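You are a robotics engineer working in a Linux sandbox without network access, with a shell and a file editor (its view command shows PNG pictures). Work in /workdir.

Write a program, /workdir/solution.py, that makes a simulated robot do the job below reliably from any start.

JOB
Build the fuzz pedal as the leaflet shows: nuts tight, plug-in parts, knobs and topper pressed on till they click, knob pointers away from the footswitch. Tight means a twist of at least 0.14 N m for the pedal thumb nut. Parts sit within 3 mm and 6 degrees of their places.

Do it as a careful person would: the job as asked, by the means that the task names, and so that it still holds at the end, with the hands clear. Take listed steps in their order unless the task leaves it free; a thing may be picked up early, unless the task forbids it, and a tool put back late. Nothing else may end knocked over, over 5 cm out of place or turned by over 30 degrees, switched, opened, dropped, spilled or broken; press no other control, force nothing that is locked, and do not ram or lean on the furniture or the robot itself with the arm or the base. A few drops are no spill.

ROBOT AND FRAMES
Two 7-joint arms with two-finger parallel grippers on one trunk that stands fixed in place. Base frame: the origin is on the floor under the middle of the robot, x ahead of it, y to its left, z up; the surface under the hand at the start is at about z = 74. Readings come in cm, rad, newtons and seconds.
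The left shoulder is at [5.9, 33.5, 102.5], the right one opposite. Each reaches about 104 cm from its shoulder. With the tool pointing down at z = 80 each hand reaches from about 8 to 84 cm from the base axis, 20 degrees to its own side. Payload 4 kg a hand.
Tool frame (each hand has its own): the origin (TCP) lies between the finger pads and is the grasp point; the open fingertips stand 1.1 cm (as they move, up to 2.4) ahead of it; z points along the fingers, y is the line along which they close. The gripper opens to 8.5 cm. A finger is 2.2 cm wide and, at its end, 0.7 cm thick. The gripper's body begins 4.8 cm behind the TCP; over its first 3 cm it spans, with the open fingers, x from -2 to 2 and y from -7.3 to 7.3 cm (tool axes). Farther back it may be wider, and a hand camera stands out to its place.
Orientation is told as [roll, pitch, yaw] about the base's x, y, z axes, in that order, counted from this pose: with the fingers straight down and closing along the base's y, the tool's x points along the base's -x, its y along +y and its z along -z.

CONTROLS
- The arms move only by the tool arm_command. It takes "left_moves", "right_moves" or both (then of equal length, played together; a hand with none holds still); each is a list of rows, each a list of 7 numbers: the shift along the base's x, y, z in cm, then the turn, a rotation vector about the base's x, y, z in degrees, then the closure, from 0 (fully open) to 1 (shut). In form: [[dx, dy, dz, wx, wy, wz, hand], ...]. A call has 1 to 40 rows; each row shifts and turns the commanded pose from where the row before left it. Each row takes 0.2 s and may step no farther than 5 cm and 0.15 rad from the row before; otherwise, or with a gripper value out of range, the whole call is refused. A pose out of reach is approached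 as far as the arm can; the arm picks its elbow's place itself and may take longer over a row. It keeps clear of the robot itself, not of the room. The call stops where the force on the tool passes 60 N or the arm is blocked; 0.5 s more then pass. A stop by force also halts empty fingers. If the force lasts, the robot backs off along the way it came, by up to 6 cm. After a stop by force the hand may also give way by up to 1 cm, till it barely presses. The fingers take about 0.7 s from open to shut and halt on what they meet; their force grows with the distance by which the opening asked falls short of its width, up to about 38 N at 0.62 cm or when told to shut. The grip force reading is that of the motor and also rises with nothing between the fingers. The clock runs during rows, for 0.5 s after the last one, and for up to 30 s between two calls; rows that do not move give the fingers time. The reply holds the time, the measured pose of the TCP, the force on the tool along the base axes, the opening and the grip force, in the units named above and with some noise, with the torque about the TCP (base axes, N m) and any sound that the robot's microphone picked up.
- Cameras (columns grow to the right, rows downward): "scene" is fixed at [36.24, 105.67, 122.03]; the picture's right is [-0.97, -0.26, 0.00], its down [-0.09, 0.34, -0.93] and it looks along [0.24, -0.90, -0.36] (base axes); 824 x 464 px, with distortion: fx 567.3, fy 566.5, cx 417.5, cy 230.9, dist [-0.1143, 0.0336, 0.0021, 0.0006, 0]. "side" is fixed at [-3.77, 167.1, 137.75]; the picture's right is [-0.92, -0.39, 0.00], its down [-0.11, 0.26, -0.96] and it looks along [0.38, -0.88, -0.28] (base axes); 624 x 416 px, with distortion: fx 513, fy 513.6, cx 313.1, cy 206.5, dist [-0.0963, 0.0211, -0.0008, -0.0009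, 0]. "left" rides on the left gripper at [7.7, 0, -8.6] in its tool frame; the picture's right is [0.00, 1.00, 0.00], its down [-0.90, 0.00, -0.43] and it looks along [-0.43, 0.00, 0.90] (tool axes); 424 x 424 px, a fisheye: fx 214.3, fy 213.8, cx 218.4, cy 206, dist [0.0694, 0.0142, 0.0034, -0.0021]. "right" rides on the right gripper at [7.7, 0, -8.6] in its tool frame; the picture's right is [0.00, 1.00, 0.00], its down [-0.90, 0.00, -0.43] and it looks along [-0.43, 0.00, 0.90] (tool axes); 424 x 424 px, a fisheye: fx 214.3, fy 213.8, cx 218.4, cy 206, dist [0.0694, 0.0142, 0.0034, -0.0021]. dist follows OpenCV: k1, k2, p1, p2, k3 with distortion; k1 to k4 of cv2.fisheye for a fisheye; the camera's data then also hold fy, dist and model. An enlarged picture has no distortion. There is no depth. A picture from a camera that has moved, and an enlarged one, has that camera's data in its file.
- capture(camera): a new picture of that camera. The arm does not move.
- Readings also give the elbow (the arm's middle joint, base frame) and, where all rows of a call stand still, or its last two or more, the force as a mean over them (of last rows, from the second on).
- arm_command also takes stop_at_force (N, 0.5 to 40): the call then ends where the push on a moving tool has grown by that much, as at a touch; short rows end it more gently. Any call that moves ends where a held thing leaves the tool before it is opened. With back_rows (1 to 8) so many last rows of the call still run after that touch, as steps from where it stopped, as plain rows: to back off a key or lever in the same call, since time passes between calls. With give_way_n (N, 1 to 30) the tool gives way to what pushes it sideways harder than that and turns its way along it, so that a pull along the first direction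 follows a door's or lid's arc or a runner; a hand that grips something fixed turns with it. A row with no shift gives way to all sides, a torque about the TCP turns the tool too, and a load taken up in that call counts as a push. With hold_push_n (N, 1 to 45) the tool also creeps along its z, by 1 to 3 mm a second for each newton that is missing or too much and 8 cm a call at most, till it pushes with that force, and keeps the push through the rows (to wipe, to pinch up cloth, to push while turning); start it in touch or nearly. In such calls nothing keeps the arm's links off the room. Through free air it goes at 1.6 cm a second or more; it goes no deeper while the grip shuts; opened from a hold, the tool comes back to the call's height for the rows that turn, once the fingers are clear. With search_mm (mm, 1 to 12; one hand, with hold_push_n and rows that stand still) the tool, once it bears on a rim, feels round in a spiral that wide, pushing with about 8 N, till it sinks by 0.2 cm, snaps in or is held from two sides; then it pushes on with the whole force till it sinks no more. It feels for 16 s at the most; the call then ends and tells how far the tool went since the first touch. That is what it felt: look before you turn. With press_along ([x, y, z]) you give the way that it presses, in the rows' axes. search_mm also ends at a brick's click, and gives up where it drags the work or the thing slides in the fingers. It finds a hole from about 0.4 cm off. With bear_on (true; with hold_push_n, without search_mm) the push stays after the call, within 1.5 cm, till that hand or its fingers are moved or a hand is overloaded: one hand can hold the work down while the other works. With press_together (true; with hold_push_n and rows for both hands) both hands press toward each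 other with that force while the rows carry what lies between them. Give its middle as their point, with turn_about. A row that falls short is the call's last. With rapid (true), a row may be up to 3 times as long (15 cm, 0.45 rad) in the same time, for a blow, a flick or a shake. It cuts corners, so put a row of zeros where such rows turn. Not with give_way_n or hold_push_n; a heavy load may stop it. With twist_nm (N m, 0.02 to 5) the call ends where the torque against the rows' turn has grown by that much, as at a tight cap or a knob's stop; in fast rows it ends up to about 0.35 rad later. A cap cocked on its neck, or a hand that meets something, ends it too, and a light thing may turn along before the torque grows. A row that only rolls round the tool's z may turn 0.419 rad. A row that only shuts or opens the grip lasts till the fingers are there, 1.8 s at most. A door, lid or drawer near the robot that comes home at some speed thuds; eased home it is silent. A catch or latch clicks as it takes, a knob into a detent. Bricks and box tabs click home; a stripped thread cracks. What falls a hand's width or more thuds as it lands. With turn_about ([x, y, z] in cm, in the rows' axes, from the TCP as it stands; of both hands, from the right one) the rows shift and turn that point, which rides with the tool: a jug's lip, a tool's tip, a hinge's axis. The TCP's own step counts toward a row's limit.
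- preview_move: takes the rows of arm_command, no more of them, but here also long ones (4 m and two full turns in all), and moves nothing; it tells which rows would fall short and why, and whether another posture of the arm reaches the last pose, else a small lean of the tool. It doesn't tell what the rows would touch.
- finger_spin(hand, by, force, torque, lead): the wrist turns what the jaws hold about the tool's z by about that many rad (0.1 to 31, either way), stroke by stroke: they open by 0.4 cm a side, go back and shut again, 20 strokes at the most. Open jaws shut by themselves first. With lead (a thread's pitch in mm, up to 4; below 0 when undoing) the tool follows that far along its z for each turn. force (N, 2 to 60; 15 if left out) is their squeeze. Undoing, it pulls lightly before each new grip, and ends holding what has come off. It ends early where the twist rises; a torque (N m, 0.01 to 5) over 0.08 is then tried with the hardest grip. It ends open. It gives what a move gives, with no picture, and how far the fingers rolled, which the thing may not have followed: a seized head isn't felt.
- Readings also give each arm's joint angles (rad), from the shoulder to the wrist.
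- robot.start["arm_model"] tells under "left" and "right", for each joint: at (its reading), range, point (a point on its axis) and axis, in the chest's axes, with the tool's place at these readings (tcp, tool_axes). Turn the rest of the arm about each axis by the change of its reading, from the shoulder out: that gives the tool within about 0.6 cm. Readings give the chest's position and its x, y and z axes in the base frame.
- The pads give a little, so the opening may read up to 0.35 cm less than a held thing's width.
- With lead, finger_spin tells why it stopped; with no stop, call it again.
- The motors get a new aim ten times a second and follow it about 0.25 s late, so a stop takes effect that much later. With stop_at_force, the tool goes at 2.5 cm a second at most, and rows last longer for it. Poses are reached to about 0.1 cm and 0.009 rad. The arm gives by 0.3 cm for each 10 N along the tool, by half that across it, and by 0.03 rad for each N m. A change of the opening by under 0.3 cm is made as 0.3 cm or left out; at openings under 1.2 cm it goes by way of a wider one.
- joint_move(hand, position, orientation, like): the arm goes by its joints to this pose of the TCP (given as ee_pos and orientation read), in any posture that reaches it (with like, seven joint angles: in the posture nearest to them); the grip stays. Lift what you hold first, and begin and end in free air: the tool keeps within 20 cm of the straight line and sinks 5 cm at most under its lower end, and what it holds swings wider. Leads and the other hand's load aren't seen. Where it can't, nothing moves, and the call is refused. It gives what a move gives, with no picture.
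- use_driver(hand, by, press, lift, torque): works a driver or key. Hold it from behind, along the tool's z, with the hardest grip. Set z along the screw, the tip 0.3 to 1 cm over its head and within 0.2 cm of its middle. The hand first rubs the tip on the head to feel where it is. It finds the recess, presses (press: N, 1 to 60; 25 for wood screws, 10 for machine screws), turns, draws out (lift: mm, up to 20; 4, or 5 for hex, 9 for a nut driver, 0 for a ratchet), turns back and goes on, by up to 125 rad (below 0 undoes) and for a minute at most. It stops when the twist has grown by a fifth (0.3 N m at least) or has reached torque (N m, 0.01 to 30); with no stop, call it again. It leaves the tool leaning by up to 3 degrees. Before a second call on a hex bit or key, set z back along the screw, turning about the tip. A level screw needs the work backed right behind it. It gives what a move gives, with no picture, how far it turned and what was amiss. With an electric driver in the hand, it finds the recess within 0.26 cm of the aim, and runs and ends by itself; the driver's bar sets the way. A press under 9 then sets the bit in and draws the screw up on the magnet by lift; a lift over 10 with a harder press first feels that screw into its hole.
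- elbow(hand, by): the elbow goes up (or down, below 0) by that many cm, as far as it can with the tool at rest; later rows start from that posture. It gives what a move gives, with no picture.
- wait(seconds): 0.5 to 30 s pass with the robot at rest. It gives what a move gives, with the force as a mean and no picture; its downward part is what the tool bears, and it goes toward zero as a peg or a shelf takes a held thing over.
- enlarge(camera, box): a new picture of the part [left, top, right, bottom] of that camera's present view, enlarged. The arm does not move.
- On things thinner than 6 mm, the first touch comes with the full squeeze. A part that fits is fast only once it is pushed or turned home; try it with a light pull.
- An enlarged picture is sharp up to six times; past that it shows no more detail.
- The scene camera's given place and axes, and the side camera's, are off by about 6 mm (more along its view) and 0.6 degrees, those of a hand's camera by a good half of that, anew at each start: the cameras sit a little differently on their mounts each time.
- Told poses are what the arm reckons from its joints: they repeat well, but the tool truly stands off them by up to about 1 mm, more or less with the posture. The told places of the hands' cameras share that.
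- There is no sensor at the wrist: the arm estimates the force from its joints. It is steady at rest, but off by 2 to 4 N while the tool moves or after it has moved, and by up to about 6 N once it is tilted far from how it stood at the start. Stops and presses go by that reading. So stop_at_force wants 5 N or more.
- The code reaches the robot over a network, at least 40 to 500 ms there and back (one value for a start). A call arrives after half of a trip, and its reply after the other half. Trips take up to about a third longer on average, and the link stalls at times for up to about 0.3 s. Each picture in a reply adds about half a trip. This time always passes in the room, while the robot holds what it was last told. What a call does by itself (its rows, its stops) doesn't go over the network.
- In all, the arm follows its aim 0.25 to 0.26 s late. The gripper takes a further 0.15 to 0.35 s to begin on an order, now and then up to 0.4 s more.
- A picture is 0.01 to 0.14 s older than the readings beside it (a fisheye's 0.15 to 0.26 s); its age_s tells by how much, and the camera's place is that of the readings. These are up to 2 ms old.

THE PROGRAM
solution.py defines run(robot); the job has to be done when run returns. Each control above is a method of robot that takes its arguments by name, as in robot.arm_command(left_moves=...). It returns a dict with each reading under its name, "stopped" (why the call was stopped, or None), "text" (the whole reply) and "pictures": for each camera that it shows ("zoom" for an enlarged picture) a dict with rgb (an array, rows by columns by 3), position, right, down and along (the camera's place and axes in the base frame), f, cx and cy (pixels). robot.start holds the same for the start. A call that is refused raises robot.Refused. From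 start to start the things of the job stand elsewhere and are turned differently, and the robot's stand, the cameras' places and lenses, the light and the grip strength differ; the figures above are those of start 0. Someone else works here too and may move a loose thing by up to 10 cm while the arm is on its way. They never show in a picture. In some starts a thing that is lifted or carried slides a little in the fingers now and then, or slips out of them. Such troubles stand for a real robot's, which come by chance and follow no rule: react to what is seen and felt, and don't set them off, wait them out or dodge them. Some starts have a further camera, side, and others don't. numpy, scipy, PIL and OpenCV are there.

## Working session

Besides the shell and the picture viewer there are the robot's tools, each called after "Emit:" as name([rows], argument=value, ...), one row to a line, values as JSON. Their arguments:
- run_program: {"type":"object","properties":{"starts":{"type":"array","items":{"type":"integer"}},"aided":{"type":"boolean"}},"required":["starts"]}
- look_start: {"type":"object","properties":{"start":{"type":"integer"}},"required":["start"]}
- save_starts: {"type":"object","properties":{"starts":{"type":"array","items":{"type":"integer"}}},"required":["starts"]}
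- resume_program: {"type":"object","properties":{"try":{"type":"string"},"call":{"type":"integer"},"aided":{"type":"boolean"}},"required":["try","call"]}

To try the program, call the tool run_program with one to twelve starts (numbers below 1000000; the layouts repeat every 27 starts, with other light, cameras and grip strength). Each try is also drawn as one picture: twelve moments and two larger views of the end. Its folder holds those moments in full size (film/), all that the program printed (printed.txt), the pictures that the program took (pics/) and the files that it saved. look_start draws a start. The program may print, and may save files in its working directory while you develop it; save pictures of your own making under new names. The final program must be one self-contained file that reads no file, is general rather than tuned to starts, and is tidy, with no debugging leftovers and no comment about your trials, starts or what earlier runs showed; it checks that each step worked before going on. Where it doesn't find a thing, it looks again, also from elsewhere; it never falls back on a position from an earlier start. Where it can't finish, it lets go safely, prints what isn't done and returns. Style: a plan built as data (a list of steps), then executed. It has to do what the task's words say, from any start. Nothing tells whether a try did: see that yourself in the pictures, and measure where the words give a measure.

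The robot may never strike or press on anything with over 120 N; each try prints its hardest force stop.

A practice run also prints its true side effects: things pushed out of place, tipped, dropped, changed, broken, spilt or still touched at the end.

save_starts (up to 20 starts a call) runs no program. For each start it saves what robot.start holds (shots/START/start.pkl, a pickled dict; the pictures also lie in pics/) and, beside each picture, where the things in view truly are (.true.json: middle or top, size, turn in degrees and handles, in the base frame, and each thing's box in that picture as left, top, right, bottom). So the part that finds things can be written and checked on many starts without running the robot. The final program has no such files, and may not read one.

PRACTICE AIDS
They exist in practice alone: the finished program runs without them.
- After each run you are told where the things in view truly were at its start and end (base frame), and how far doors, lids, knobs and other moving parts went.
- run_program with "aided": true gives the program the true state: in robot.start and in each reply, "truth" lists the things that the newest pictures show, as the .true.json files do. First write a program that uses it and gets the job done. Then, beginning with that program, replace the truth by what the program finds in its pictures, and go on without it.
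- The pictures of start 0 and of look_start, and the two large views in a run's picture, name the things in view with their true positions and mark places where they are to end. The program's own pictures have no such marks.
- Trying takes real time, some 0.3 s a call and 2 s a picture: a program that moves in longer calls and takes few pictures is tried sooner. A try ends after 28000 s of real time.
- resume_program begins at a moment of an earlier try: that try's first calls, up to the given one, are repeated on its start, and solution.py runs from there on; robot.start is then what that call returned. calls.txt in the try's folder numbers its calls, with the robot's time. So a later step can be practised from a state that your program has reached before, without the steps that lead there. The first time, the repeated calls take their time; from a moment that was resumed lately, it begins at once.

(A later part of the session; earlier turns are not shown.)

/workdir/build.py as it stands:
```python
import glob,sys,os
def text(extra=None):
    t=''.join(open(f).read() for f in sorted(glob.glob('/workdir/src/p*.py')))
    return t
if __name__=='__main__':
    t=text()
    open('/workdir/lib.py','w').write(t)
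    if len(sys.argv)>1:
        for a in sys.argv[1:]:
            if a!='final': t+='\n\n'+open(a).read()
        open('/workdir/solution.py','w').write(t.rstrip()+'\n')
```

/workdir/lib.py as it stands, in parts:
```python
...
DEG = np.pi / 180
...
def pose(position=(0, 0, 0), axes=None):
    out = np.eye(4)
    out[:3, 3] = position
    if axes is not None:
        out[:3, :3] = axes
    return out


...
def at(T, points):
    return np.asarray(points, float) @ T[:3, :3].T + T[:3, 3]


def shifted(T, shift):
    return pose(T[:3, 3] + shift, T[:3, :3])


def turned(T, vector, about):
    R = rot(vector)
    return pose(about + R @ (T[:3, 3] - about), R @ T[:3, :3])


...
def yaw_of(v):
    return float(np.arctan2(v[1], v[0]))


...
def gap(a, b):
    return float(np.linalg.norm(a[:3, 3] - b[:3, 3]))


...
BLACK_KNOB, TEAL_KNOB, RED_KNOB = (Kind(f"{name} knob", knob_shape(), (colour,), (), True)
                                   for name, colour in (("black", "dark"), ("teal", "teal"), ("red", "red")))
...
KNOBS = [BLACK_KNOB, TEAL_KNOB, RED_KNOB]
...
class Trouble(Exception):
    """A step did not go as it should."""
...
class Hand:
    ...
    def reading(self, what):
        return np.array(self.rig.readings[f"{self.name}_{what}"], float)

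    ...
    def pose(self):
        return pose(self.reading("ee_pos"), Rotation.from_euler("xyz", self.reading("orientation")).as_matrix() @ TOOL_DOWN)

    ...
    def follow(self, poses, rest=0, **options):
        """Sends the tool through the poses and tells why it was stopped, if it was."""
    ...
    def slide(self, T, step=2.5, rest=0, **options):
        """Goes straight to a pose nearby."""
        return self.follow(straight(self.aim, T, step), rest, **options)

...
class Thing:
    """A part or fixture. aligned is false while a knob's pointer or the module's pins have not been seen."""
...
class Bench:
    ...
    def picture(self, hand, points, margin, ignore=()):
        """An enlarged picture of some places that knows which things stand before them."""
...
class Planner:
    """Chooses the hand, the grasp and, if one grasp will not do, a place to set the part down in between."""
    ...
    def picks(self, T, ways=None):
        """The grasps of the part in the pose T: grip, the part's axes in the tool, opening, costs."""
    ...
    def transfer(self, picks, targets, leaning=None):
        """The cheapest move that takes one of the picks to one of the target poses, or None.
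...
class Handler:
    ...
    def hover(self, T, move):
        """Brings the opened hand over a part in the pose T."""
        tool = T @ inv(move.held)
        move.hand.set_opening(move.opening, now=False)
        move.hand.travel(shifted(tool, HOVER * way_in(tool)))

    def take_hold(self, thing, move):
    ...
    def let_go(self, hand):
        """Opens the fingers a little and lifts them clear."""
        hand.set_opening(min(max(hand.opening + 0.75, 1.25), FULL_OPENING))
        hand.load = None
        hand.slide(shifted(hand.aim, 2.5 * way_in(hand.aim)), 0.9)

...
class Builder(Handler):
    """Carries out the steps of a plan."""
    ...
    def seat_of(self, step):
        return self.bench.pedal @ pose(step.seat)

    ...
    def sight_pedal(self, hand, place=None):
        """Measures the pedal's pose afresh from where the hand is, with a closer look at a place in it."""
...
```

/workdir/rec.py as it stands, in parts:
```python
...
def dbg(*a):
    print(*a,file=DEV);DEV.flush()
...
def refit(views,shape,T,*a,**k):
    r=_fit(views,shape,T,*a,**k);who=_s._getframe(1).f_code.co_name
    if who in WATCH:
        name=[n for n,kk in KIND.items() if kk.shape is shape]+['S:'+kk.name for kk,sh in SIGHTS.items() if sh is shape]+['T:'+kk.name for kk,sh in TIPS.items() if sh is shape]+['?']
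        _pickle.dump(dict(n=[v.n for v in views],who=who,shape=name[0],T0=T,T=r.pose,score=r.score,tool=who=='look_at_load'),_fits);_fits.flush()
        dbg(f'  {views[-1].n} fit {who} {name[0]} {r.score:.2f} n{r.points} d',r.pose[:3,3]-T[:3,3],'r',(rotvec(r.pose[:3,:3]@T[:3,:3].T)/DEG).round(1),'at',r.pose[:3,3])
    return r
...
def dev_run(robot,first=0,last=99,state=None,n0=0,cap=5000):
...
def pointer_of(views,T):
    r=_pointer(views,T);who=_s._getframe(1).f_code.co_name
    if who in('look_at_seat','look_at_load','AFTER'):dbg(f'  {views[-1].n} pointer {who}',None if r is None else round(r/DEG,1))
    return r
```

```bash
cd /workdir && cat > full.py <<'EOF'
ATTEMPTS=5
SKIP={14,15,16}
def AFTER(b,i,step):
    if step.kind in KNOBS:
      with suppress(Trouble):
        hand=min(b.rig.hands,key=lambda h:gap(h.pose,b.seat_of(step)))
        hand.slide(shifted(hand.aim,2.5*Z),rest=3)
        def see():
            b.sight_pedal(hand);seat=b.seat_of(step)
            view=b.bench.picture(hand,at(seat,step.kind.shape.skin),1.0,[step.kind])
            r=refit([view],step.kind.shape,seat,(0.15,0.35),(.4,.4,.1,.01,.01,.05))
            p=pointer_of([view],pose(r.pose[:3,3],seat[:3,:3]));dbg('POINTER',step.kind.name,None if p is None else round(p/DEG,1),'pedal',b.bench.pedal[:3,3],round(yaw_of(b.bench.pedal[:3,0])/DEG,1))
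        see()
        if step.kind is RED_KNOB and b.bench.pedal[1,3]>-5:
            th=Thing(step.kind,b.seat_of(step));P=Planner(b.bench,th,[t for t in b.bench.things if t.kind is not step.kind])
            m=P.transfer(P.picks(th.pose),[th.pose]);hand=m.hand
            b.hover(th.pose,m);b.take_hold(th,m)
            hand.follow([turned(hand.aim,k*1.5*DEG*Z,th.place) for k in range(1,7)],2,twist_nm=0.15)
            dbg('TURNED torque',hand.reading('torque'))
            b.let_go(hand);hand.slide(shifted(hand.aim,2.5*Z),rest=3);see()
_spin=Builder.spin
def spin(self,hand,by,**k):
    if by>0 and not getattr(self,'broke',0) and self.bench.pedal[1,3]<-4:
        self.broke=1;_spin(self,hand,6,**k);self.let_go(hand);raise Trouble('TEST interruption')
    return _spin(self,hand,by,**k)
Builder.spin=spin
def run(robot):dev_run(robot,cap=4500)
EOF
python3 build.py rec.py full.py && python3 -c "import solution" && rm -f dev.txt views.pkl fits.pkl
```

```text
(no output)
```

Emit:
run_program(starts=[14,15,16,17,18,19,20,21,22,23], aided=true)

```text
start 14: the program ran to its end; ended at 1761 s after 813 calls; force stops 0; side effects: none; picture: runs/025_start14/film.png
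truly, at the start (base frame, cm): pedal base middle [72.5, 7.5, 78.3], turned -90.0 degrees; board spacer middle [60.2, 46.1, 75.7], turned 151.0 degrees; board spacer middle [60.9, 42.5, 75.7], turned 146.0 degrees; board spacer middle [54.0, 34.9, 75.7], turned 34.0 degrees; board spacer middle [61.1, 24.9, 75.7], turned -64.0 degrees; fuzz circuit board middle [74.0, 24.5, 78.3], turned -90.0 degrees; block battery middle [55.2, -19.1, 75.9], turned 25.0 degrees; pedal wall frame middle [73.5, -10.0, 77.1], turned -90.0 degrees; pedal face plate middle [74.0, 40.5, 77.3], turned -90.0 degrees; germanium transistor middle [52.3, 1.9, 74.5], turned -93.0 degrees; germanium transistor middle [61.0, -5.2, 75.6], turned -70.0 degrees; clipping module middle [54.6, -4.8, 75.8], turned -94.0 degrees; pedal thumb nut middle [60.1, 33.1, 75.7], turned 43.0 degrees; pedal thumb nut middle [58.0, 19.9, 75.7], turned -131.0 degrees; pedal thumb nut middle [58.5, 2.7, 75.7], turned 171.0 degrees; pedal thumb nut middle [53.4, 28.2, 75.7], turned 107.0 degrees
truly, at the end (base frame, cm): pedal base middle [72.3, 7.7, 78.3], turned -90.0 degrees; board spacer middle [65.3, 2.7, 76.8], turned 152.0 degrees; board spacer middle [65.4, 12.7, 76.8], turned 116.0 degrees; board spacer middle [79.3, 2.7, 76.8], turned 36.0 degrees; board spacer middle [79.4, 12.6, 76.8], turned 164.0 degrees; fuzz circuit board middle [72.3, 7.7, 79.7], turned -90.0 degrees; block battery middle [69.7, 7.7, 78.5], turned 90.0 degrees; pedal wall frame middle [72.4, 7.6, 78.2], turned -90.0 degrees; pedal face plate middle [72.2, 7.7, 81.4], turned -90.0 degrees; germanium transistor middle [72.9, 3.4, 78.6], turned -105.0 degrees; germanium transistor middle [73.0, 11.8, 78.6], turned 135.0 degrees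; clipping module middle [72.9, 7.7, 78.6], turned 90.0 degrees; pedal thumb nut middle [60.1, 33.1, 75.7], turned 43.0 degrees; pedal thumb nut middle [79.3, 12.7, 81.1], turned -137.0 degrees; pedal thumb nut middle [59.6, 26.4, 75.7], turned 170.0 degrees; pedal thumb nut middle [53.4, 28.2, 75.7], turned 107.0 degrees
Trying to screw the thumb nut: the pedal did not slide all the way.
Trying to press the red knob: the red knob does not click home.
built

start 15: the program ran to its end; ended at 1860 s after 912 calls; force stops 0; side effects: none; picture: runs/025_start15/film.png
truly, at the start (base frame, cm): pedal base middle [72.5, -2.5, 78.3], turned -90.0 degrees; board spacer middle [53.1, 33.5, 75.7], turned -25.0 degrees; board spacer middle [64.4, 41.8, 74.6], turned -103.0 degrees; board spacer middle [54.7, 25.2, 75.7], turned 159.0 degrees; board spacer middle [53.5, 13.4, 75.7], turned 35.0 degrees; fuzz circuit board middle [74.0, 14.5, 78.3], turned -90.0 degrees; block battery middle [60.7, -11.1, 75.9], turned 77.0 degrees; pedal wall frame middle [73.5, -20.0, 77.1], turned -90.0 degrees; pedal face plate middle [74.0, 30.5, 77.3], turned -90.0 degrees; germanium transistor middle [54.6, -0.3, 75.6], turned 37.0 degrees; germanium transistor middle [54.4, -4.0, 75.6], turned -83.0 degrees; clipping module middle [60.9, -22.3, 75.7], turned 153.0 degrees; pedal thumb nut middle [54.4, -10.1, 75.7], turned 39.0 degrees; pedal thumb nut middle [52.0, 19.7, 75.0], turned 94.0 degrees; pedal thumb nut middle [53.9, -19.8, 75.7], turned 8.0 degrees; pedal thumb nut middle [52.0, 3.3, 74.9], turned 160.0 degrees
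truly, at the end (base frame, cm): pedal base middle [72.0, -2.1, 78.3], turned -89.0 degrees; board spacer middle [65.0, 2.8, 76.8], turned -73.0 degrees; board spacer middle [65.1, -7.1, 76.8], turned -170.0 degrees; board spacer middle [79.0, -6.9, 76.8], turned 144.0 degrees; board spacer middle [78.9, 3.1, 76.8], turned 8.0 degrees; fuzz circuit board middle [72.0, -2.1, 79.7], turned -89.0 degrees; block battery middle [69.5, -2.1, 78.5], turned 91.0 degrees; pedal wall frame middle [72.1, -2.0, 78.2], turned -89.0 degrees; pedal face plate middle [71.9, -2.0, 81.4], turned -89.0 degrees; germanium transistor middle [72.7, -6.2, 78.6], turned 151.0 degrees; germanium transistor middle [72.5, 2.2, 78.6], turned 106.0 degrees; clipping module middle [72.6, -2.0, 78.6], turned 91.0 degrees; pedal thumb nut middle [78.9, 3.0, 81.1], turned -75.0 degrees; pedal thumb nut middle [52.0, 19.7, 75.0], turned 94.0 degrees; pedal thumb nut middle [53.9, -19.8, 75.7], turned 8.0 degrees; pedal thumb nut middle [58.9, 23.4, 75.7], turned 34.0 degrees
Trying to lay the spacer: the right hand was stopped on its way: stopped in row 11 (right hand): the held thing left the tool; the commanded pose is now the measured one.
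Trying to lay the wall frame: the wall frame did not come up: stopped in row 3 (right hand): the held thing left the tool; the commanded pose is now the measured one.
Trying to lay the wall frame: the wall frame did not come up: stopped in row 3 (right hand): the held thing left the tool; the commanded pose is now the measured one.
Trying to slide back: the pedal did not slide all the way.
Trying to press the topper: the right hand was stopped on its way: stopped in row 1 (right hand): the held thing left the tool; the commanded pose is now the measured one.
Trying to press the black knob: the fingers did not get the black knob.
Trying to press the black knob: the fingers did not get the black knob.
Trying to press the black knob: the fingers did not get the black knob.
Trying to press the black knob: the fingers did not get the black knob.
Trying to press the black knob: the fingers did not get the black knob.
FAILED 20 press the black knob
Trying to press the teal knob: the teal knob met something on its way to its seat.
Trying to press the teal knob: the teal knob does not sit in its seat.
Trying to press the red knob: the fingers did not get the red knob.
built

start 16: the program ran to its end; ended at 1800 s after 800 calls; force stops 0; side effects: none; picture: runs/025_start16/film.png
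truly, at the start (base frame, cm): pedal base middle [72.5, -2.5, 78.3], turned -90.0 degrees; board spacer middle [65.3, 43.7, 74.6], turned -126.0 degrees; board spacer middle [69.1, 45.4, 74.6], turned 136.0 degrees; board spacer middle [52.3, 29.3, 74.6], turned 31.0 degrees; board spacer middle [63.7, 15.5, 75.7], turned 113.0 degrees; fuzz circuit board middle [74.0, 14.5, 78.3], turned -90.0 degrees; block battery middle [57.8, -29.5, 75.9], turned -90.0 degrees; pedal wall frame middle [73.5, -20.0, 77.1], turned -90.0 degrees; pedal face plate middle [74.0, 30.5, 77.3], turned -90.0 degrees; germanium transistor middle [51.2, -0.7, 74.5], turned 140.0 degrees; germanium transistor middle [63.8, 11.8, 75.6], turned 87.0 degrees; clipping module middle [61.2, -3.8, 75.7], turned 136.0 degrees; pedal thumb nut middle [53.5, 6.1, 75.7], turned -36.0 degrees; pedal thumb nut middle [56.4, 14.2, 75.7], turned -119.0 degrees; pedal thumb nut middle [55.9, 0.2, 75.7], turned 121.0 degrees; pedal thumb nut middle [59.2, -24.5, 75.7], turned -88.0 degrees
truly, at the end (base frame, cm): pedal base middle [72.1, -2.0, 78.3], turned -89.0 degrees; board spacer middle [65.1, 2.9, 76.8], turned 127.0 degrees; board spacer middle [65.2, -7.2, 76.8], turned -47.0 degrees; board spacer middle [79.2, -6.9, 76.8], turned -5.0 degrees; board spacer middle [79.0, 3.2, 76.8], turned -167.0 degrees; fuzz circuit board middle [72.1, -2.0, 79.7], turned -89.0 degrees; block battery middle [69.6, -2.1, 78.6], turned -89.0 degrees; pedal wall frame middle [72.2, -2.1, 78.2], turned -89.0 degrees; pedal face plate middle [72.0, -2.1, 81.4], turned -89.0 degrees; germanium transistor middle [72.7, 2.2, 78.6], turned 76.0 degrees; clipping module middle [72.7, -2.1, 78.6], turned 91.0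 degrees; pedal thumb nut middle [59.4, 30.0, 75.7], turned -87.0 degrees; pedal thumb nut middle [79.0, 3.1, 81.1], turned 125.0 degrees; pedal thumb nut middle [58.9, 22.9, 75.7], turned 16.0 degrees; pedal thumb nut middle [59.3, -24.5, 75.7], turned -88.0 degrees; pedal knob middle [75.7, 1.4, 81.6], turned -87.0 degrees
Trying to lay the spacer: the spacer is no longer where it was.
Trying to screw the thumb nut: the pedal did not slide all the way.
Trying to screw the thumb nut: the pedal did not slide all the way.
Trying to press the black knob: the black knob does not click home.
Trying to press the black knob: the black knob does not click home.
built

start 17: the program ran to its end; ended at 1539 s after 784 calls; force stops 0; side effects: none; picture: runs/025_start17/film.png
truly, at the start (base frame, cm): pedal base middle [72.5, -7.5, 78.3], turned -90.0 degrees; board spacer middle [62.8, 26.0, 75.7], turned 127.0 degrees; board spacer middle [69.5, 38.5, 74.6], turned -22.0 degrees; board spacer middle [51.4, 27.3, 74.6], turned -14.0 degrees; board spacer middle [60.9, 16.7, 75.7], turned 16.0 degrees; fuzz circuit board middle [74.0, 9.5, 78.3], turned -90.0 degrees; block battery middle [51.9, -7.0, 75.6], turned -60.0 degrees; pedal wall frame middle [73.5, -25.0, 77.1], turned -90.0 degrees; pedal face plate middle [74.0, 25.5, 77.3], turned -90.0 degrees; germanium transistor middle [59.7, 4.0, 75.6], turned -93.0 degrees; clipping module middle [61.7, -6.0, 75.7], turned -100.0 degrees; pedal thumb nut middle [58.2, 12.8, 75.7], turned -131.0 degrees; pedal thumb nut middle [57.6, -10.9, 75.7], turned 78.0 degrees; pedal thumb nut middle [62.5, -30.3, 75.7], turned 16.0 degrees; pedal thumb nut middle [53.2, -20.8, 75.7], turned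 -91.0 degrees; pedal knob middle [84.1, -6.9, 76.0], turned 13.0 degrees
truly, at the end (base frame, cm): pedal base middle [72.5, -8.6, 78.3], turned -90.0 degrees; board spacer middle [79.6, -13.5, 76.8], turned 114.0 degrees; board spacer middle [65.6, -13.7, 76.8], turned -120.0 degrees; board spacer middle [65.5, -3.7, 76.8], turned -28.0 degrees; board spacer middle [79.5, -3.6, 76.8], turned 70.0 degrees; fuzz circuit board middle [72.5, -8.6, 79.7], turned -90.0 degrees; block battery middle [70.0, -8.5, 78.5], turned -89.0 degrees; pedal wall frame middle [72.5, -8.6, 78.2], turned -90.0 degrees; pedal face plate middle [72.6, -8.5, 81.4], turned -90.0 degrees; clipping module middle [73.1, -8.7, 78.6], turned 91.0 degrees; pedal thumb nut middle [58.2, 12.8, 75.7], turned -131.0 degrees; pedal thumb nut middle [57.7, -10.9, 75.7], turned 67.0 degrees; pedal thumb nut middle [58.6, 6.1, 75.7], turned -34.0 degrees; pedal thumb nut middle [79.4, -3.6, 81.5], turned -95.0 degrees; pedal knob middle [76.1, -5.2, 81.6], turned -93.0 degrees; pedal knob middle [76.1, -8.6, 81.6], turned -90.0 degrees
Trying to screw the thumb nut: the pedal did not slide all the way.
Trying to screw the thumb nut: TEST interruption.
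Trying to screw the thumb nut: the nut does not go onto its post.
Trying to screw the thumb nut: the nut does not go onto its post.
Trying to screw the thumb nut: the nut does not go onto its post.
FAILED 17 screw the thumb nut
built

start 18: the program ran to its end; ended at 2005 s after 863 calls; force stops 0; side effects: none; picture: runs/025_start18/film.png
truly, at the start (base frame, cm): pedal base middle [72.5, -2.5, 78.3], turned -90.0 degrees; board spacer middle [70.7, 43.6, 74.6], turned 167.0 degrees; board spacer middle [61.9, 32.3, 75.7], turned -102.0 degrees; board spacer middle [61.5, 27.8, 75.7], turned -52.0 degrees; board spacer middle [51.6, 2.4, 74.6], turned 85.0 degrees; fuzz circuit board middle [74.0, 14.5, 78.3], turned -90.0 degrees; block battery middle [60.2, -11.5, 75.9], turned 90.0 degrees; pedal wall frame middle [73.5, -20.0, 77.1], turned -90.0 degrees; pedal face plate middle [74.0, 30.5, 77.3], turned -90.0 degrees; germanium transistor middle [60.9, 13.1, 75.6], turned -32.0 degrees; germanium transistor middle [59.5, 8.5, 75.6], turned -2.0 degrees; clipping module middle [51.1, -6.3, 74.6], turned 47.0 degrees; pedal thumb nut middle [61.3, 0.8, 75.7], turned -174.0 degrees; pedal thumb nut middle [53.8, 22.2, 75.7], turned -114.0 degrees; pedal thumb nut middle [59.9, -21.6, 75.7], turned 45.0 degrees; pedal thumb nut middle [57.2, 15.2, 75.7], turned 140.0 degrees
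truly, at the end (base frame, cm): pedal base middle [72.1, -2.2, 78.3], turned -89.0 degrees; board spacer middle [65.2, -7.3, 76.8], turned 174.0 degrees; board spacer middle [65.1, 2.7, 76.8], turned 68.0 degrees; board spacer middle [79.1, -7.2, 76.8], turned -46.0 degrees; board spacer middle [79.1, 2.8, 76.8], turned -127.0 degrees; fuzz circuit board middle [72.1, -2.3, 79.7], turned -89.0 degrees; block battery middle [69.6, -2.2, 78.5], turned 91.0 degrees; pedal wall frame middle [72.2, -2.2, 78.2], turned -89.0 degrees; pedal face plate middle [72.0, -2.3, 81.4], turned -89.0 degrees; clipping module middle [72.7, -2.3, 78.6], turned 91.0 degrees; pedal thumb nut middle [59.5, 26.4, 75.7], turned 135.0 degrees; pedal thumb nut middle [79.0, 2.8, 81.1], turned 41.0 degrees; pedal thumb nut middle [59.6, -28.0, 75.7], turned -49.0 degrees; pedal thumb nut middle [81.5, 3.7, 75.7], turned 158.0 degrees; pedal knob middle [75.6, 1.2, 81.6], turned -90.0 degrees; pedal knob middle [75.7, -2.2, 81.6], turned -88.0 degrees
Trying to screw the thumb nut: the pedal did not slide all the way.
Trying to screw the thumb nut: the pedal did not slide all the way.
Trying to screw the thumb nut: the nut did not come tight on the face plate.
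Trying to screw the thumb nut: the thumb nut does not come to lie the right way.
Trying to press the red knob: the pointer of the red knob is askew.
built

start 19: the program ran to its end; ended at 2065 s after 874 calls; force stops 0; side effects: ds white lead a was pushed out of place; picture: runs/025_start19/film.png
truly, at the start (base frame, cm): pedal base middle [69.4, -2.3, 78.3], turned -90.0 degrees; board spacer middle [53.0, 38.7, 74.6], turned -156.0 degrees; board spacer middle [61.1, 47.6, 74.6], turned -122.0 degrees; board spacer middle [54.1, 28.0, 75.7], turned 85.0 degrees; board spacer middle [63.8, 15.0, 75.7], turned -105.0 degrees; fuzz circuit board middle [74.0, 14.5, 78.3], turned -90.0 degrees; block battery middle [56.1, -29.5, 75.9], turned 159.0 degrees; pedal wall frame middle [73.5, -20.0, 77.1], turned -90.0 degrees; pedal face plate middle [74.0, 30.5, 77.3], turned -90.0 degrees; germanium transistor middle [53.4, 8.9, 75.6], turned 62.0 degrees; germanium transistor middle [53.7, -6.8, 75.6], turned 168.0 degrees; clipping module middle [53.0, -20.5, 75.7], turned 76.0 degrees; pedal thumb nut middle [60.0, -14.6, 75.7], turned -171.0 degrees; pedal thumb nut middle [53.2, 18.0, 75.7], turned -60.0 degrees; pedal thumb nut middle [57.4, -5.6, 75.7], turned 99.0 degrees; pedal thumb nut middle [61.2, 10.1, 75.7], turned -151.0 degrees
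truly, at the end (base frame, cm): pedal base middle [69.1, -2.0, 78.3], turned -89.0 degrees; board spacer middle [76.1, -6.9, 76.8], turned 79.0 degrees; board spacer middle [62.0, 2.9, 76.8], turned -19.0 degrees; board spacer middle [76.1, 3.1, 76.8], turned 8.0 degrees; board spacer middle [62.2, -7.1, 76.8], turned 118.0 degrees; fuzz circuit board middle [69.1, -2.1, 79.7], turned -89.0 degrees; block battery middle [66.6, -2.0, 78.5], turned 91.0 degrees; pedal wall frame middle [69.2, -2.1, 78.2], turned -89.0 degrees; pedal face plate middle [69.0, -2.0, 81.4], turned -90.0 degrees; germanium transistor middle [69.7, -6.2, 78.6], turned -167.0 degrees; germanium transistor middle [69.7, 2.2, 78.6], turned 77.0 degrees; clipping module middle [69.7, -2.1, 78.6], turned 91.0 degrees; pedal thumb nut middle [60.0, -14.6, 75.7], turned -171.0 degrees; pedal thumb nut middle [53.3, 18.0, 75.7], turned -60.0 degrees; pedal thumb nut middle [59.1, 23.5, 75.7], turned -24.0 degrees; pedal thumb nut middle [76.0, 3.1, 81.1], turned 79.0 degrees
Trying to lay the spacer: the spacer is no longer where it was.
Trying to lay the spacer: the spacer did not stay where it was set down.
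Trying to lay the spacer: the spacer is no longer where it was.
Trying to slide back: the pedal did not slide all the way.
Trying to press the topper: the topper does not find its way in.
Trying to press the red knob: the pointer of the red knob is askew.
built

start 20: the program ran to its end; ended at 2690 s after 1227 calls; force stops 0; side effects: none; picture: runs/025_start20/film.png
truly, at the start (base frame, cm): pedal base middle [69.2, -9.0, 78.3], turned 96.0 degrees; board spacer middle [60.1, 26.7, 75.7], turned -57.0 degrees; board spacer middle [67.0, 41.4, 74.6], turned -39.0 degrees; board spacer middle [51.4, 30.5, 74.6], turned -86.0 degrees; board spacer middle [60.3, 11.2, 75.7], turned -6.0 degrees; fuzz circuit board middle [74.0, 9.5, 78.3], turned -90.0 degrees; block battery middle [61.0, -23.8, 75.9], turned 0.0 degrees; pedal wall frame middle [73.5, -25.0, 77.1], turned -90.0 degrees; pedal face plate middle [74.0, 25.5, 77.3], turned -90.0 degrees; germanium transistor middle [63.8, 15.2, 75.6], turned -45.0 degrees; germanium transistor middle [52.3, -29.8, 74.8], turned 177.0 degrees; clipping module middle [54.1, -34.5, 75.7], turned 179.0 degrees; pedal thumb nut middle [52.1, -11.9, 74.8], turned 12.0 degrees; pedal thumb nut middle [62.7, 7.3, 75.7], turned -20.0 degrees; pedal thumb nut middle [53.3, -17.9, 75.7], turned 129.0 degrees; pedal thumb nut middle [53.4, 3.2, 75.7], turned -72.0 degrees
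truly, at the end (base frame, cm): pedal base middle [68.9, -8.4, 78.3], turned 96.0 degrees; board spacer middle [76.5, -12.6, 76.8], turned -4.0 degrees; board spacer middle [62.5, -14.2, 76.8], turned 152.0 degrees; board spacer middle [61.5, -4.2, 76.8], turned 22.0 degrees; board spacer middle [75.4, -2.8, 76.8], turned -44.0 degrees; fuzz circuit board middle [69.0, -8.5, 79.7], turned -84.0 degrees; block battery middle [66.5, -8.7, 78.5], turned 96.0 degrees; pedal wall frame middle [69.0, -8.5, 78.2], turned -84.0 degrees; pedal face plate middle [68.9, -8.4, 81.4], turned -84.0 degrees; germanium transistor middle [69.1, -4.2, 78.6], turned -162.0 degrees; germanium transistor middle [59.5, -36.9, 75.9], turned -161.0 degrees; clipping module middle [69.5, -8.4, 78.6], turned 96.0 degrees; pedal thumb nut middle [75.4, -2.7, 81.1], turned -9.0 degrees; pedal thumb nut middle [56.5, 16.2, 75.7], turned 157.0 degrees; pedal thumb nut middle [53.3, -17.9, 75.7], turned 129.0 degrees; pedal thumb nut middle [59.1, 22.8, 75.7], turned -77.0 degrees
Trying to lay the spacer: the right hand was stopped on its way: stopped in row 13 (right hand): the held thing left the tool; the commanded pose is now the measured one.
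Trying to lay the spacer: the right hand was stopped on its way: stopped in row 33 (right hand): the held thing left the tool; the commanded pose is now the measured one.
Trying to press the transistor: the transistor did not stay where it was set down.
Trying to press the transistor: the transistor does not come to lie the right way.
Trying to press the transistor: the transistor does not come to lie the right way.
Trying to press the transistor: the transistor does not come to lie the right way.
Trying to press the transistor: the transistor does not come to lie the right way.
FAILED 9 press the transistor
Trying to screw the thumb nut: the left hand was stopped on its way: stopped in row 17 (left hand): the held thing left the tool; the commanded pose is now the measured one.
Trying to press the red knob: the fingers did not get the red knob.
Trying to press the red knob: the fingers did not get the red knob.
Trying to press the red knob: the fingers did not get the red knob.
Trying to press the red knob: the fingers did not get the red knob.
TIME CAP

start 21: the program ran to its end; ended at 1704 s after 766 calls; force stops 0; side effects: none; picture: runs/025_start21/film.png
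truly, at the start (base frame, cm): pedal base middle [72.5, -2.5, 78.3], turned -90.0 degrees; board spacer middle [55.2, 33.3, 75.7], turned 93.0 degrees; board spacer middle [52.6, 38.8, 74.6], turned 132.0 degrees; board spacer middle [58.1, 28.1, 75.7], turned -52.0 degrees; board spacer middle [53.6, 3.0, 75.7], turned 154.0 degrees; fuzz circuit board middle [74.0, 14.5, 78.3], turned -90.0 degrees; block battery middle [75.6, -34.9, 75.9], turned -123.0 degrees; pedal wall frame middle [73.5, -20.0, 77.1], turned -90.0 degrees; pedal face plate middle [74.0, 30.5, 77.3], turned -90.0 degrees; germanium transistor middle [53.8, -3.2, 75.6], turned -57.0 degrees; germanium transistor middle [52.9, 6.4, 75.6], turned 85.0 degrees; clipping module middle [56.6, 9.2, 75.7], turned -124.0 degrees; pedal thumb nut middle [53.8, -9.1, 75.7], turned -89.0 degrees; pedal thumb nut middle [60.7, 4.3, 75.7], turned 43.0 degrees; pedal thumb nut middle [60.8, 23.3, 75.7], turned 11.0 degrees; pedal thumb nut middle [54.4, -20.9, 75.7], turned 130.0 degrees
truly, at the end (base frame, cm): pedal base middle [72.2, -1.9, 78.3], turned -89.0 degrees; board spacer middle [65.2, 3.0, 76.8], turned -93.0 degrees; board spacer middle [65.3, -7.0, 76.8], turned 3.0 degrees; board spacer middle [79.3, -6.8, 76.8], turned -73.0 degrees; board spacer middle [79.1, 3.2, 76.8], turned 89.0 degrees; fuzz circuit board middle [72.2, -2.0, 79.7], turned -89.0 degrees; block battery middle [69.6, -2.0, 78.7], turned -89.0 degrees; pedal wall frame middle [72.3, -2.0, 78.2], turned -89.0 degrees; pedal face plate middle [72.1, -2.0, 81.4], turned -89.0 degrees; clipping module middle [72.8, -1.9, 78.7], turned 91.0 degrees; pedal thumb nut middle [79.1, 3.1, 81.1], turned -152.0 degrees;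 pedal thumb nut middle [59.5, 30.0, 75.7], turned -38.0 degrees; pedal thumb nut middle [60.8, 23.3, 75.7], turned 11.0 degrees; pedal thumb nut middle [54.5, -20.9, 75.7], turned 130.0 degrees; pedal knob middle [75.8, 1.5, 81.6], turned -89.0 degrees; pedal knob middle [75.8, -1.9, 81.6], turned -89.0 degrees
Trying to screw the thumb nut: the pedal did not slide all the way.
Trying to press the black knob: the pointer of the black knob is askew.
built

start 22: the program ran to its end; ended at 3096 s after 1319 calls; force stops 0; side effects: fz lid is still touched; picture: runs/025_start22/film.png
truly, at the start (base frame, cm): pedal base middle [72.5, 2.5, 78.3], turned -90.0 degrees; board spacer middle [57.5, 42.7, 75.7], turned 107.0 degrees; board spacer middle [66.7, 48.0, 74.6], turned -94.0 degrees; board spacer middle [63.3, 30.1, 75.7], turned 69.0 degrees; board spacer middle [57.5, -3.2, 75.7], turned 163.0 degrees; fuzz circuit board middle [74.0, 19.5, 78.3], turned -90.0 degrees; block battery middle [57.8, -24.5, 75.9], turned -90.0 degrees; pedal wall frame middle [73.5, -15.0, 77.1], turned -90.0 degrees; pedal face plate middle [74.0, 35.5, 77.3], turned -90.0 degrees; germanium transistor middle [63.7, 14.6, 75.6], turned 149.0 degrees; clipping module middle [52.2, -23.2, 75.2], turned 152.0 degrees; pedal thumb nut middle [55.2, 19.5, 75.7], turned 146.0 degrees; pedal thumb nut middle [58.7, 24.7, 75.7], turned -20.0 degrees; pedal thumb nut middle [54.7, 26.9, 75.7], turned 164.0 degrees; pedal thumb nut middle [50.3, -9.8, 74.6], turned -156.0 degrees; pedal knob middle [80.1, -25.0, 76.0], turned -98.0 degrees
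truly, at the end (base frame, cm): pedal base middle [63.3, 2.6, 78.3], turned -90.0 degrees; board spacer middle [56.3, 7.6, 76.8], turned 92.0 degrees; board spacer middle [56.3, -2.4, 76.8], turned 169.0 degrees; board spacer middle [70.3, -2.4, 76.8], turned 23.0 degrees; board spacer middle [70.3, 7.6, 76.8], turned 70.0 degrees; fuzz circuit board middle [63.3, 2.6, 79.7], turned -90.0 degrees; block battery middle [60.8, 2.6, 78.5], turned -90.0 degrees; pedal wall frame middle [63.4, 2.5, 78.2], turned -90.0 degrees; pedal face plate middle [63.1, 2.7, 81.8], turned -90.0 degrees; clipping module middle [63.9, 2.5, 78.6], turned 90.0 degrees; pedal thumb nut middle [55.2, 19.5, 75.7], turned 146.0 degrees; pedal thumb nut middle [58.7, 24.7, 75.7], turned -20.0 degrees; pedal thumb nut middle [54.7, 26.9, 75.7], turned 164.0 degrees; pedal thumb nut middle [50.3, -9.8, 74.6], turned -156.0 degrees; pedal knob middle [80.1, -25.0, 76.0], turned -98.0 degrees; pedal knob middle [67.6, -30.0, 76.0], turned 166.0 degrees
Trying to lay the spacer: the spacer is no longer where it was.
Trying to lay the spacer: the spacer did not come up: stopped in row 3 (left hand): the held thing left the tool; the commanded pose is now the measured one.
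Trying to lay the spacer: the left hand was stopped on its way: stopped in row 13 (left hand): the held thing left the tool; the commanded pose is now the measured one.
TIME CAP

start 23: the program ran to its end; ended at 1327 s after 603 calls; force stops 0; side effects: none; picture: runs/025_start23/film.png
truly, at the start (base frame, cm): pedal base middle [72.5, -2.5, 78.3], turned -90.0 degrees; board spacer middle [59.3, 33.4, 75.7], turned 104.0 degrees; board spacer middle [59.6, 40.1, 74.6], turned -7.0 degrees; board spacer middle [57.1, 28.2, 75.7], turned 47.0 degrees; board spacer middle [62.2, 16.8, 75.7], turned 122.0 degrees; fuzz circuit board middle [74.0, 14.5, 78.3], turned -90.0 degrees; block battery middle [50.9, -28.5, 75.3], turned -83.0 degrees; pedal wall frame middle [73.5, -20.0, 77.1], turned -90.0 degrees; pedal face plate middle [74.0, 30.5, 77.3], turned -90.0 degrees; germanium transistor middle [60.3, 4.6, 75.6], turned 74.0 degrees; clipping module middle [62.6, 9.0, 75.7], turned 12.0 degrees; pedal thumb nut middle [55.6, 20.4, 75.7], turned 75.0 degrees; pedal thumb nut middle [60.6, -6.2, 75.7], turned 91.0 degrees; pedal thumb nut middle [51.6, -16.8, 75.0], turned 84.0 degrees; pedal thumb nut middle [52.0, -2.5, 74.8], turned 97.0 degrees; pedal knob middle [87.7, -24.2, 74.9], turned -172.0 degrees
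truly, at the end (base frame, cm): pedal base middle [71.7, -2.0, 78.3], turned -90.0 degrees; board spacer middle [64.7, 2.9, 76.8], turned -76.0 degrees; board spacer middle [64.8, -7.1, 76.8], turned -63.0 degrees; board spacer middle [78.7, -6.9, 76.8], turned -5.0 degrees; board spacer middle [78.6, 3.0, 76.8], turned 84.0 degrees; fuzz circuit board middle [71.7, -2.0, 79.7], turned -89.0 degrees; block battery middle [69.1, -2.1, 78.5], turned 91.0 degrees; pedal wall frame middle [71.8, -2.1, 78.2], turned -89.0 degrees; pedal face plate middle [71.6, -2.0, 81.4], turned -89.0 degrees; germanium transistor middle [72.4, -6.2, 78.6], turned -109.0 degrees; clipping module middle [72.3, -2.1, 78.6], turned 91.0 degrees; pedal thumb nut middle [55.6, 20.4, 75.7], turned 75.0 degrees; pedal thumb nut middle [59.5, 27.1, 75.7], turned 39.0 degrees; pedal thumb nut middle [51.6, -16.8, 75.0], turned 84.0 degrees; pedal thumb nut middle [78.6, 3.0, 81.1], turned 73.0 degrees; pedal knob middle [87.7, -24.2, 74.9], turned -172.0 degrees
Trying to screw the thumb nut: the pedal did not slide all the way.
Trying to slide back: the pedal did not slide all the way.
Trying to slide back: the pedal did not slide all the way.
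Trying to slide back: the pedal did not slide all the way.
Trying to slide back: the pedal did not slide all the way.
Trying to slide back: the pedal did not slide all the way.
FAILED 18 slide back
```

```bash
cd /workdir && for k in 14 16 23; do echo "## $k"; grep -n "slide_pedal\|sight_pedal S:face\|!! " runs/025_start$k/dev.txt | cut -c1-210 | head -34; done
```

```text
## 14
535:  532 fit sight_pedal S:face plate 0.90 n247 d [-0.007 -0.042  0.03 ] r [ 0. -0.  0.] at [72.616  7.495 76.233]
540:  537 t1118 slide_pedal<screw l [67.83  8.59 84.05] F [-2.8  1.8 -3.4] w 0.75  stopped in row 14 (left hand): FORCE
542:  539 t1120 let_go<slide_pedal l [67.66  8.57 86.81] F [-1.1  2.5 -0.9] w 1.48  
543:  540 t1122 slide_pedal<screw l [67.65  8.55 86.81] F [-1.1  2.5 -0.9] w 1.48  
544:  541 fit sight_pedal S:face plate 0.92 n214 d [-0.026  0.106  0.008] r [ 0.  -0.   0.4] at [67.766  8.688 76.241]
545:!! Trying to screw the thumb nut: the pedal did not slide all the way.
547:  543 fit sight_pedal S:face plate 0.89 n229 d [-0.058 -0.101 -0.002] r [-0.  -0.  -0.1] at [67.706  8.585 76.239]
552:  548 t1143 slide_pedal<screw l [63.84 10.59 84.32] F [10.  -1.8  0.3] w 0.81  
554:  550 t1146 let_go<slide_pedal l [63.28 10.82 86.52] F [-0.2  0.6 -1.1] w 1.61  
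555:  551 t1147 slide_pedal<screw l [63.27 10.8  86.51] F [ 0.4  0.4 -0.6] w 1.61  
556:  552 fit sight_pedal S:face plate 0.63 n234 d [-0.003 -0.043  0.016] r [ 0.  0. -0.] at [63.56  10.526 76.255]
566:  562 fit sight_pedal S:face plate 0.74 n259 d [0.001 0.006 0.011] r [ 0.  -0.  -0.2] at [63.561 10.531 76.266]
589:  580 fit sight_pedal S:face plate 0.90 n207 d [ 0.053  0.098 -0.021] r [0.  0.  0.4] at [63.613 10.627 76.248]
593:  584 t1367 slide_pedal<slide_back l [72.41  7.8  83.78] F [-10.8   5.    2.7] w 0.75  
595:  586 t1370 let_go<slide_pedal l [72.45  7.61 86.35] F [ 0.2  1.5 -2.3] w 1.48  
596:  587 t1372 slide_pedal<slide_back l [72.44  7.65 86.27] F [ 0.2  1.4 -2.3] w 1.48  
597:  588 fit sight_pedal S:face plate 0.91 n212 d [ 0.029 -0.043 -0.031] r [ 0.   0.  -0.1] at [72.26   7.785 76.217]
609:  598 fit sight_pedal S:face plate 0.91 n289 d [-0.15   0.02  -0.032] r [-0.   0.   0.1] at [72.111  7.804 76.186]
690:  673 fit sight_pedal S:face plate 0.88 n174 d [ 0.122 -0.06   0.018] r [ 0.  -0.  -0.2] at [72.234  7.745 76.204]
724:  702 fit sight_pedal S:face plate 0.92 n171 d [0.014 0.04  0.004] r [-0.  -0.  -0.1] at [72.248  7.785 76.208]
735:  712 fit sight_pedal S:face plate 0.87 n218 d [-0.002 -0.026  0.015] r [0.  0.  0.1] at [72.245  7.759 76.223]
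768:  740 fit sight_pedal S:face plate 0.94 n122 d [0.013 0.043 0.008] r [-0. -0. -0.] at [72.259  7.801 76.23 ]
781:  752 fit sight_pedal S:face plate 0.83 n207 d [-0.107 -0.036  0.017] r [ 0.  -0.   0.2] at [72.152  7.765 76.247]
819:!! Trying to press the red knob: the red knob does not click home.
835:  799 fit sight_pedal S:face plate 0.97 n120 d [0.027 0.005 0.006] r [-0.  -0.   0.2] at [72.177  7.769 76.255]
847:  810 fit sight_pedal S:face plate 0.90 n100 d [ 0.112 -0.025  0.014] r [ 0.   0.  -0.2] at [72.289  7.745 76.268]
849:!! built
## 16
112:!! Trying to lay the spacer: the spacer is no longer where it was.
544:  529 fit sight_pedal S:face plate 0.90 n212 d [ 0.116 -0.107  0.07 ] r [ 0.  -0.   0.2] at [72.753 -2.679 76.279]
549:  534 t1141 slide_pedal<screw r [63.13 -1.17 84.11] F [11.8 -4.7  3.8] w 0.76  
551:  536 t1144 let_go<slide_pedal r [61.83 -0.79 86.16] F [-0.4 -1.7 -1.2] w 1.48  
552:  537 t1145 slide_pedal<screw r [61.85 -0.78 86.13] F [ 0.3 -1.8 -1.2] w 1.48  
553:  538 fit sight_pedal S:face plate 0.93 n199 d [-0.115 -0.034 -0.008] r [ 0. -0.  0.] at [63.08  -1.103 76.271]
554:!! Trying to screw the thumb nut: the pedal did not slide all the way.
556:  540 fit sight_pedal S:face plate 0.93 n258 d [-0.027 -0.03  -0.013] r [ 0. -0. -0.] at [63.053 -1.134 76.258]
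561:  545 t1159 slide_pedal<screw r [63.34 -1.   83.9 ] F [10.1 -9.9  0.8] w 0.8  
563:  547 t1162 let_go<slide_pedal r [62.54 -0.1  86.25] F [ 1.3 -1.6 -2.4] w 1.56  
564:  548 t1163 slide_pedal<screw r [62.52 -0.15 86.17] F [ 1.3 -1.8 -2.4] w 1.56  
565:  549 fit sight_pedal S:face plate 0.94 n214 d [-0.015  0.043  0.003] r [0.  0.  0.5] at [62.936 -1.039 76.261]
566:!! Trying to screw the thumb nut: the pedal did not slide all the way.
568:  551 fit sight_pedal S:face plate 0.92 n261 d [-0.013  0.019  0.009] r [ 0. -0.  0.] at [62.924 -1.021 76.271]
573:  556 t1176 slide_pedal<screw r [63.05 -1.19 83.88] F [11.9  0.3  0.3] w 0.76  
575:  558 t1180 let_go<slide_pedal r [62.5  -1.2  86.22] F [ 0.7 -2.  -1.9] w 1.48  
576:  559 t1181 slide_pedal<screw r [62.51 -1.22 86.17] F [ 0.6 -2.  -1.9] w 1.48  
577:  560 fit sight_pedal S:face plate 0.93 n216 d [ 0.028 -0.077 -0.017] r [0.  0.  0.2] at [62.674 -1.225 76.253]
588:  571 fit sight_pedal S:face plate 0.87 n243 d [-0.049  0.091 -0.013] r [-0.   0.  -0.1] at [62.625 -1.137 76.24 ]
611:  589 fit sight_pedal S:face plate 0.92 n199 d [ 0.063 -0.041  0.011] r [0. 0. 0.] at [62.689 -1.177 76.248]
616:  594 t1429 slide_pedal<slide_back r [72.19 -2.28 83.8 ] F [-10.2  -1.3   3.6] w 0.76  
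618:  596 t1432 let_go<slide_pedal r [72.37 -2.77 86.02] F [ 2.8 -2.1 -2.2] w 1.48  
619:  597 t1433 slide_pedal<slide_back r [72.34 -2.76 86.13] F [ 2.6 -1.8 -1.3] w 1.48  
620:  598 fit sight_pedal S:face plate 0.92 n197 d [ 0.081 -0.017  0.003] r [0.  0.  0.3] at [72.029 -2.171 76.251]
632:  608 fit sight_pedal S:face plate 0.91 n263 d [0.012 0.095 0.034] r [-0. -0. -0.] at [72.042 -2.077 76.286]
654:  626 fit sight_pedal S:face plate 0.92 n169 d [ 0.018 -0.047 -0.025] r [ 0.   0.  -0.1] at [72.056 -2.121 76.257]
693:!! Trying to press the black knob: the black knob does not click home.
712:!! Trying to press the black knob: the black knob does not click home.
727:  690 fit sight_pedal S:face plate 0.93 n93 d [ 0.037  0.047 -0.003] r [-0. -0.  0.] at [72.095 -2.074 76.253]
759:  720 fit sight_pedal S:face plate 0.87 n210 d [-0.036 -0.009 -0.001] r [-0. -0. -0.] at [72.058 -2.083 76.252]
791:  747 fit sight_pedal S:face plate 0.93 n119 d [-0.006 -0.    -0.014] r [-0.  0. -0.] at [72.051 -2.083 76.238]
803:  758 fit sight_pedal S:face plate 0.89 n142 d [0.072 0.003 0.014] r [-0. -0.  0.] at [72.123 -2.079 76.252]
836:  786 fit sight_pedal S:face plate 0.93 n146 d [-0.025 -0.038 -0.009] r [ 0.  -0.   0.1] at [72.097 -2.117 76.243]
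848:  797 fit sight_pedal S:face plate 0.96 n70 d [-0.01   0.034  0.001] r [-0.  -0.  -0.1] at [72.086 -2.083 76.244]
## 23
529:  502 fit sight_pedal S:face plate 0.92 n224 d [0.019 0.155 0.066] r [ 0.   0.  -0.2] at [72.476 -2.452 76.295]
533:  506 t1001 slide_pedal<screw r [63.5  -0.04 84.19] F [ 7.7 -2.8  2.7] w 0.78  
535:  508 t1004 let_go<slide_pedal r [62.26  0.41 86.18] F [-0.3  0.   0. ] w 1.48  
536:  509 t1005 slide_pedal<screw r [62.29  0.38 86.13] F [-0.7  0.3  0.5] w 1.48  
537:  510 fit sight_pedal S:face plate 0.93 n200 d [ 0.079 -0.006 -0.022] r [0.  0.  0.2] at [63.499  0.033 76.273]
538:!! Trying to screw the thumb nut: the pedal did not slide all the way.
540:  512 fit sight_pedal S:face plate 0.93 n251 d [-0.003  0.006 -0.002] r [ 0.  0. -0.] at [63.497  0.039 76.271]
545:  517 t1018 slide_pedal<screw r [63.68 -0.13 84.01] F [ 9.   1.3 -0.4] w 0.81  
547:  519 t1022 let_go<slide_pedal r [63.    0.04 86.36] F [-0.2  0.3 -0.3] w 1.59  
548:  520 t1023 slide_pedal<screw r [63.    0.03 86.28] F [ 0.   0.3 -0.2] w 1.59  
549:  521 fit sight_pedal S:face plate 0.94 n233 d [ 0.037 -0.032 -0.021] r [ 0.   0.  -0.1] at [63.311 -0.08  76.251]
560:  532 fit sight_pedal S:face plate 0.86 n241 d [-0.062 -0.125 -0.003] r [ 0.  0. -0.] at [63.25  -0.206 76.247]
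584:  551 fit sight_pedal S:face plate 0.93 n204 d [0.066 0.152 0.012] r [0.  0.  0.1] at [63.32  -0.055 76.255]
589:  556 t1261 slide_pedal<slide_back r [71.64 -1.97 83.81] F [-14.8   2.2   4.4] w 0.78  
591:  558 t1264 let_go<slide_pedal r [72.05 -2.66 86.09] F [-0.2  1.7  0.6] w 1.48  
592:  559 t1265 slide_pedal<slide_back r [72.07 -2.63 86.2 ] F [-0.3  1.7  0.6] w 1.48  
593:  560 fit sight_pedal S:face plate 0.93 n194 d [ 0.08  -0.005  0.025] r [0.  0.  0.2] at [71.479 -1.902 76.28 ]
594:!! Trying to slide back: the pedal did not slide all the way.
596:  562 fit sight_pedal S:face plate 0.94 n209 d [-0.004 -0.019 -0.029] r [0.  0.  0.1] at [71.476 -1.922 76.251]
601:  567 t1276 slide_pedal<slide_back r [71.63 -2.04 83.9 ] F [-15.2   2.    5.4] w 0.81  
603:  569 t1279 let_go<slide_pedal r [72.15 -2.65 86.25] F [-0.2  1.7  1.1] w 1.59  
604:  570 t1280 slide_pedal<slide_back r [72.15 -2.66 86.25] F [-1.6  0.6  1.4] w 1.59  
605:  571 fit sight_pedal S:face plate 0.93 n188 d [ 0.119 -0.016  0.01 ] r [0.  0.  0.2] at [71.512 -1.941 76.26 ]
606:!! Trying to slide back: the pedal did not slide all the way.
608:  573 fit sight_pedal S:face plate 0.94 n208 d [ 0.025  0.003 -0.001] r [ 0.  0. -0.] at [71.538 -1.938 76.259]
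612:  577 t1290 slide_pedal<slide_back r [71.69 -2.   83.77] F [-14.7   2.5   5. ] w 0.78  
614:  579 t1292 let_go<slide_pedal r [72.11 -2.61 86.01] F [-0.6  0.9 -0.9] w 1.48  
615:  580 t1293 slide_pedal<slide_back r [72.15 -2.65 86.16] F [-0.4  0.8 -0.5] w 1.48  
616:  581 fit sight_pedal S:face plate 0.94 n187 d [ 0.083 -0.059 -0.013] r [0.  0.  0.2] at [71.561 -1.985 76.246]
617:!! Trying to slide back: the pedal did not slide all the way.
619:  583 fit sight_pedal S:face plate 0.94 n207 d [0.002 0.017 0.016] r [0. 0. 0.] at [71.564 -1.968 76.262]
623:  587 t1303 slide_pedal<slide_back r [71.71 -2.1  83.79] F [-14.1   1.8   4.1] w 0.78  
625:  589 t1306 let_go<slide_pedal r [72.14 -2.71 86.21] F [-0.9 -1.2 -0.8] w 1.48  
626:  590 t1307 slide_pedal<slide_back r [72.13 -2.72 86.16] F [-0.9 -1.2 -1. ] w 1.48  
```

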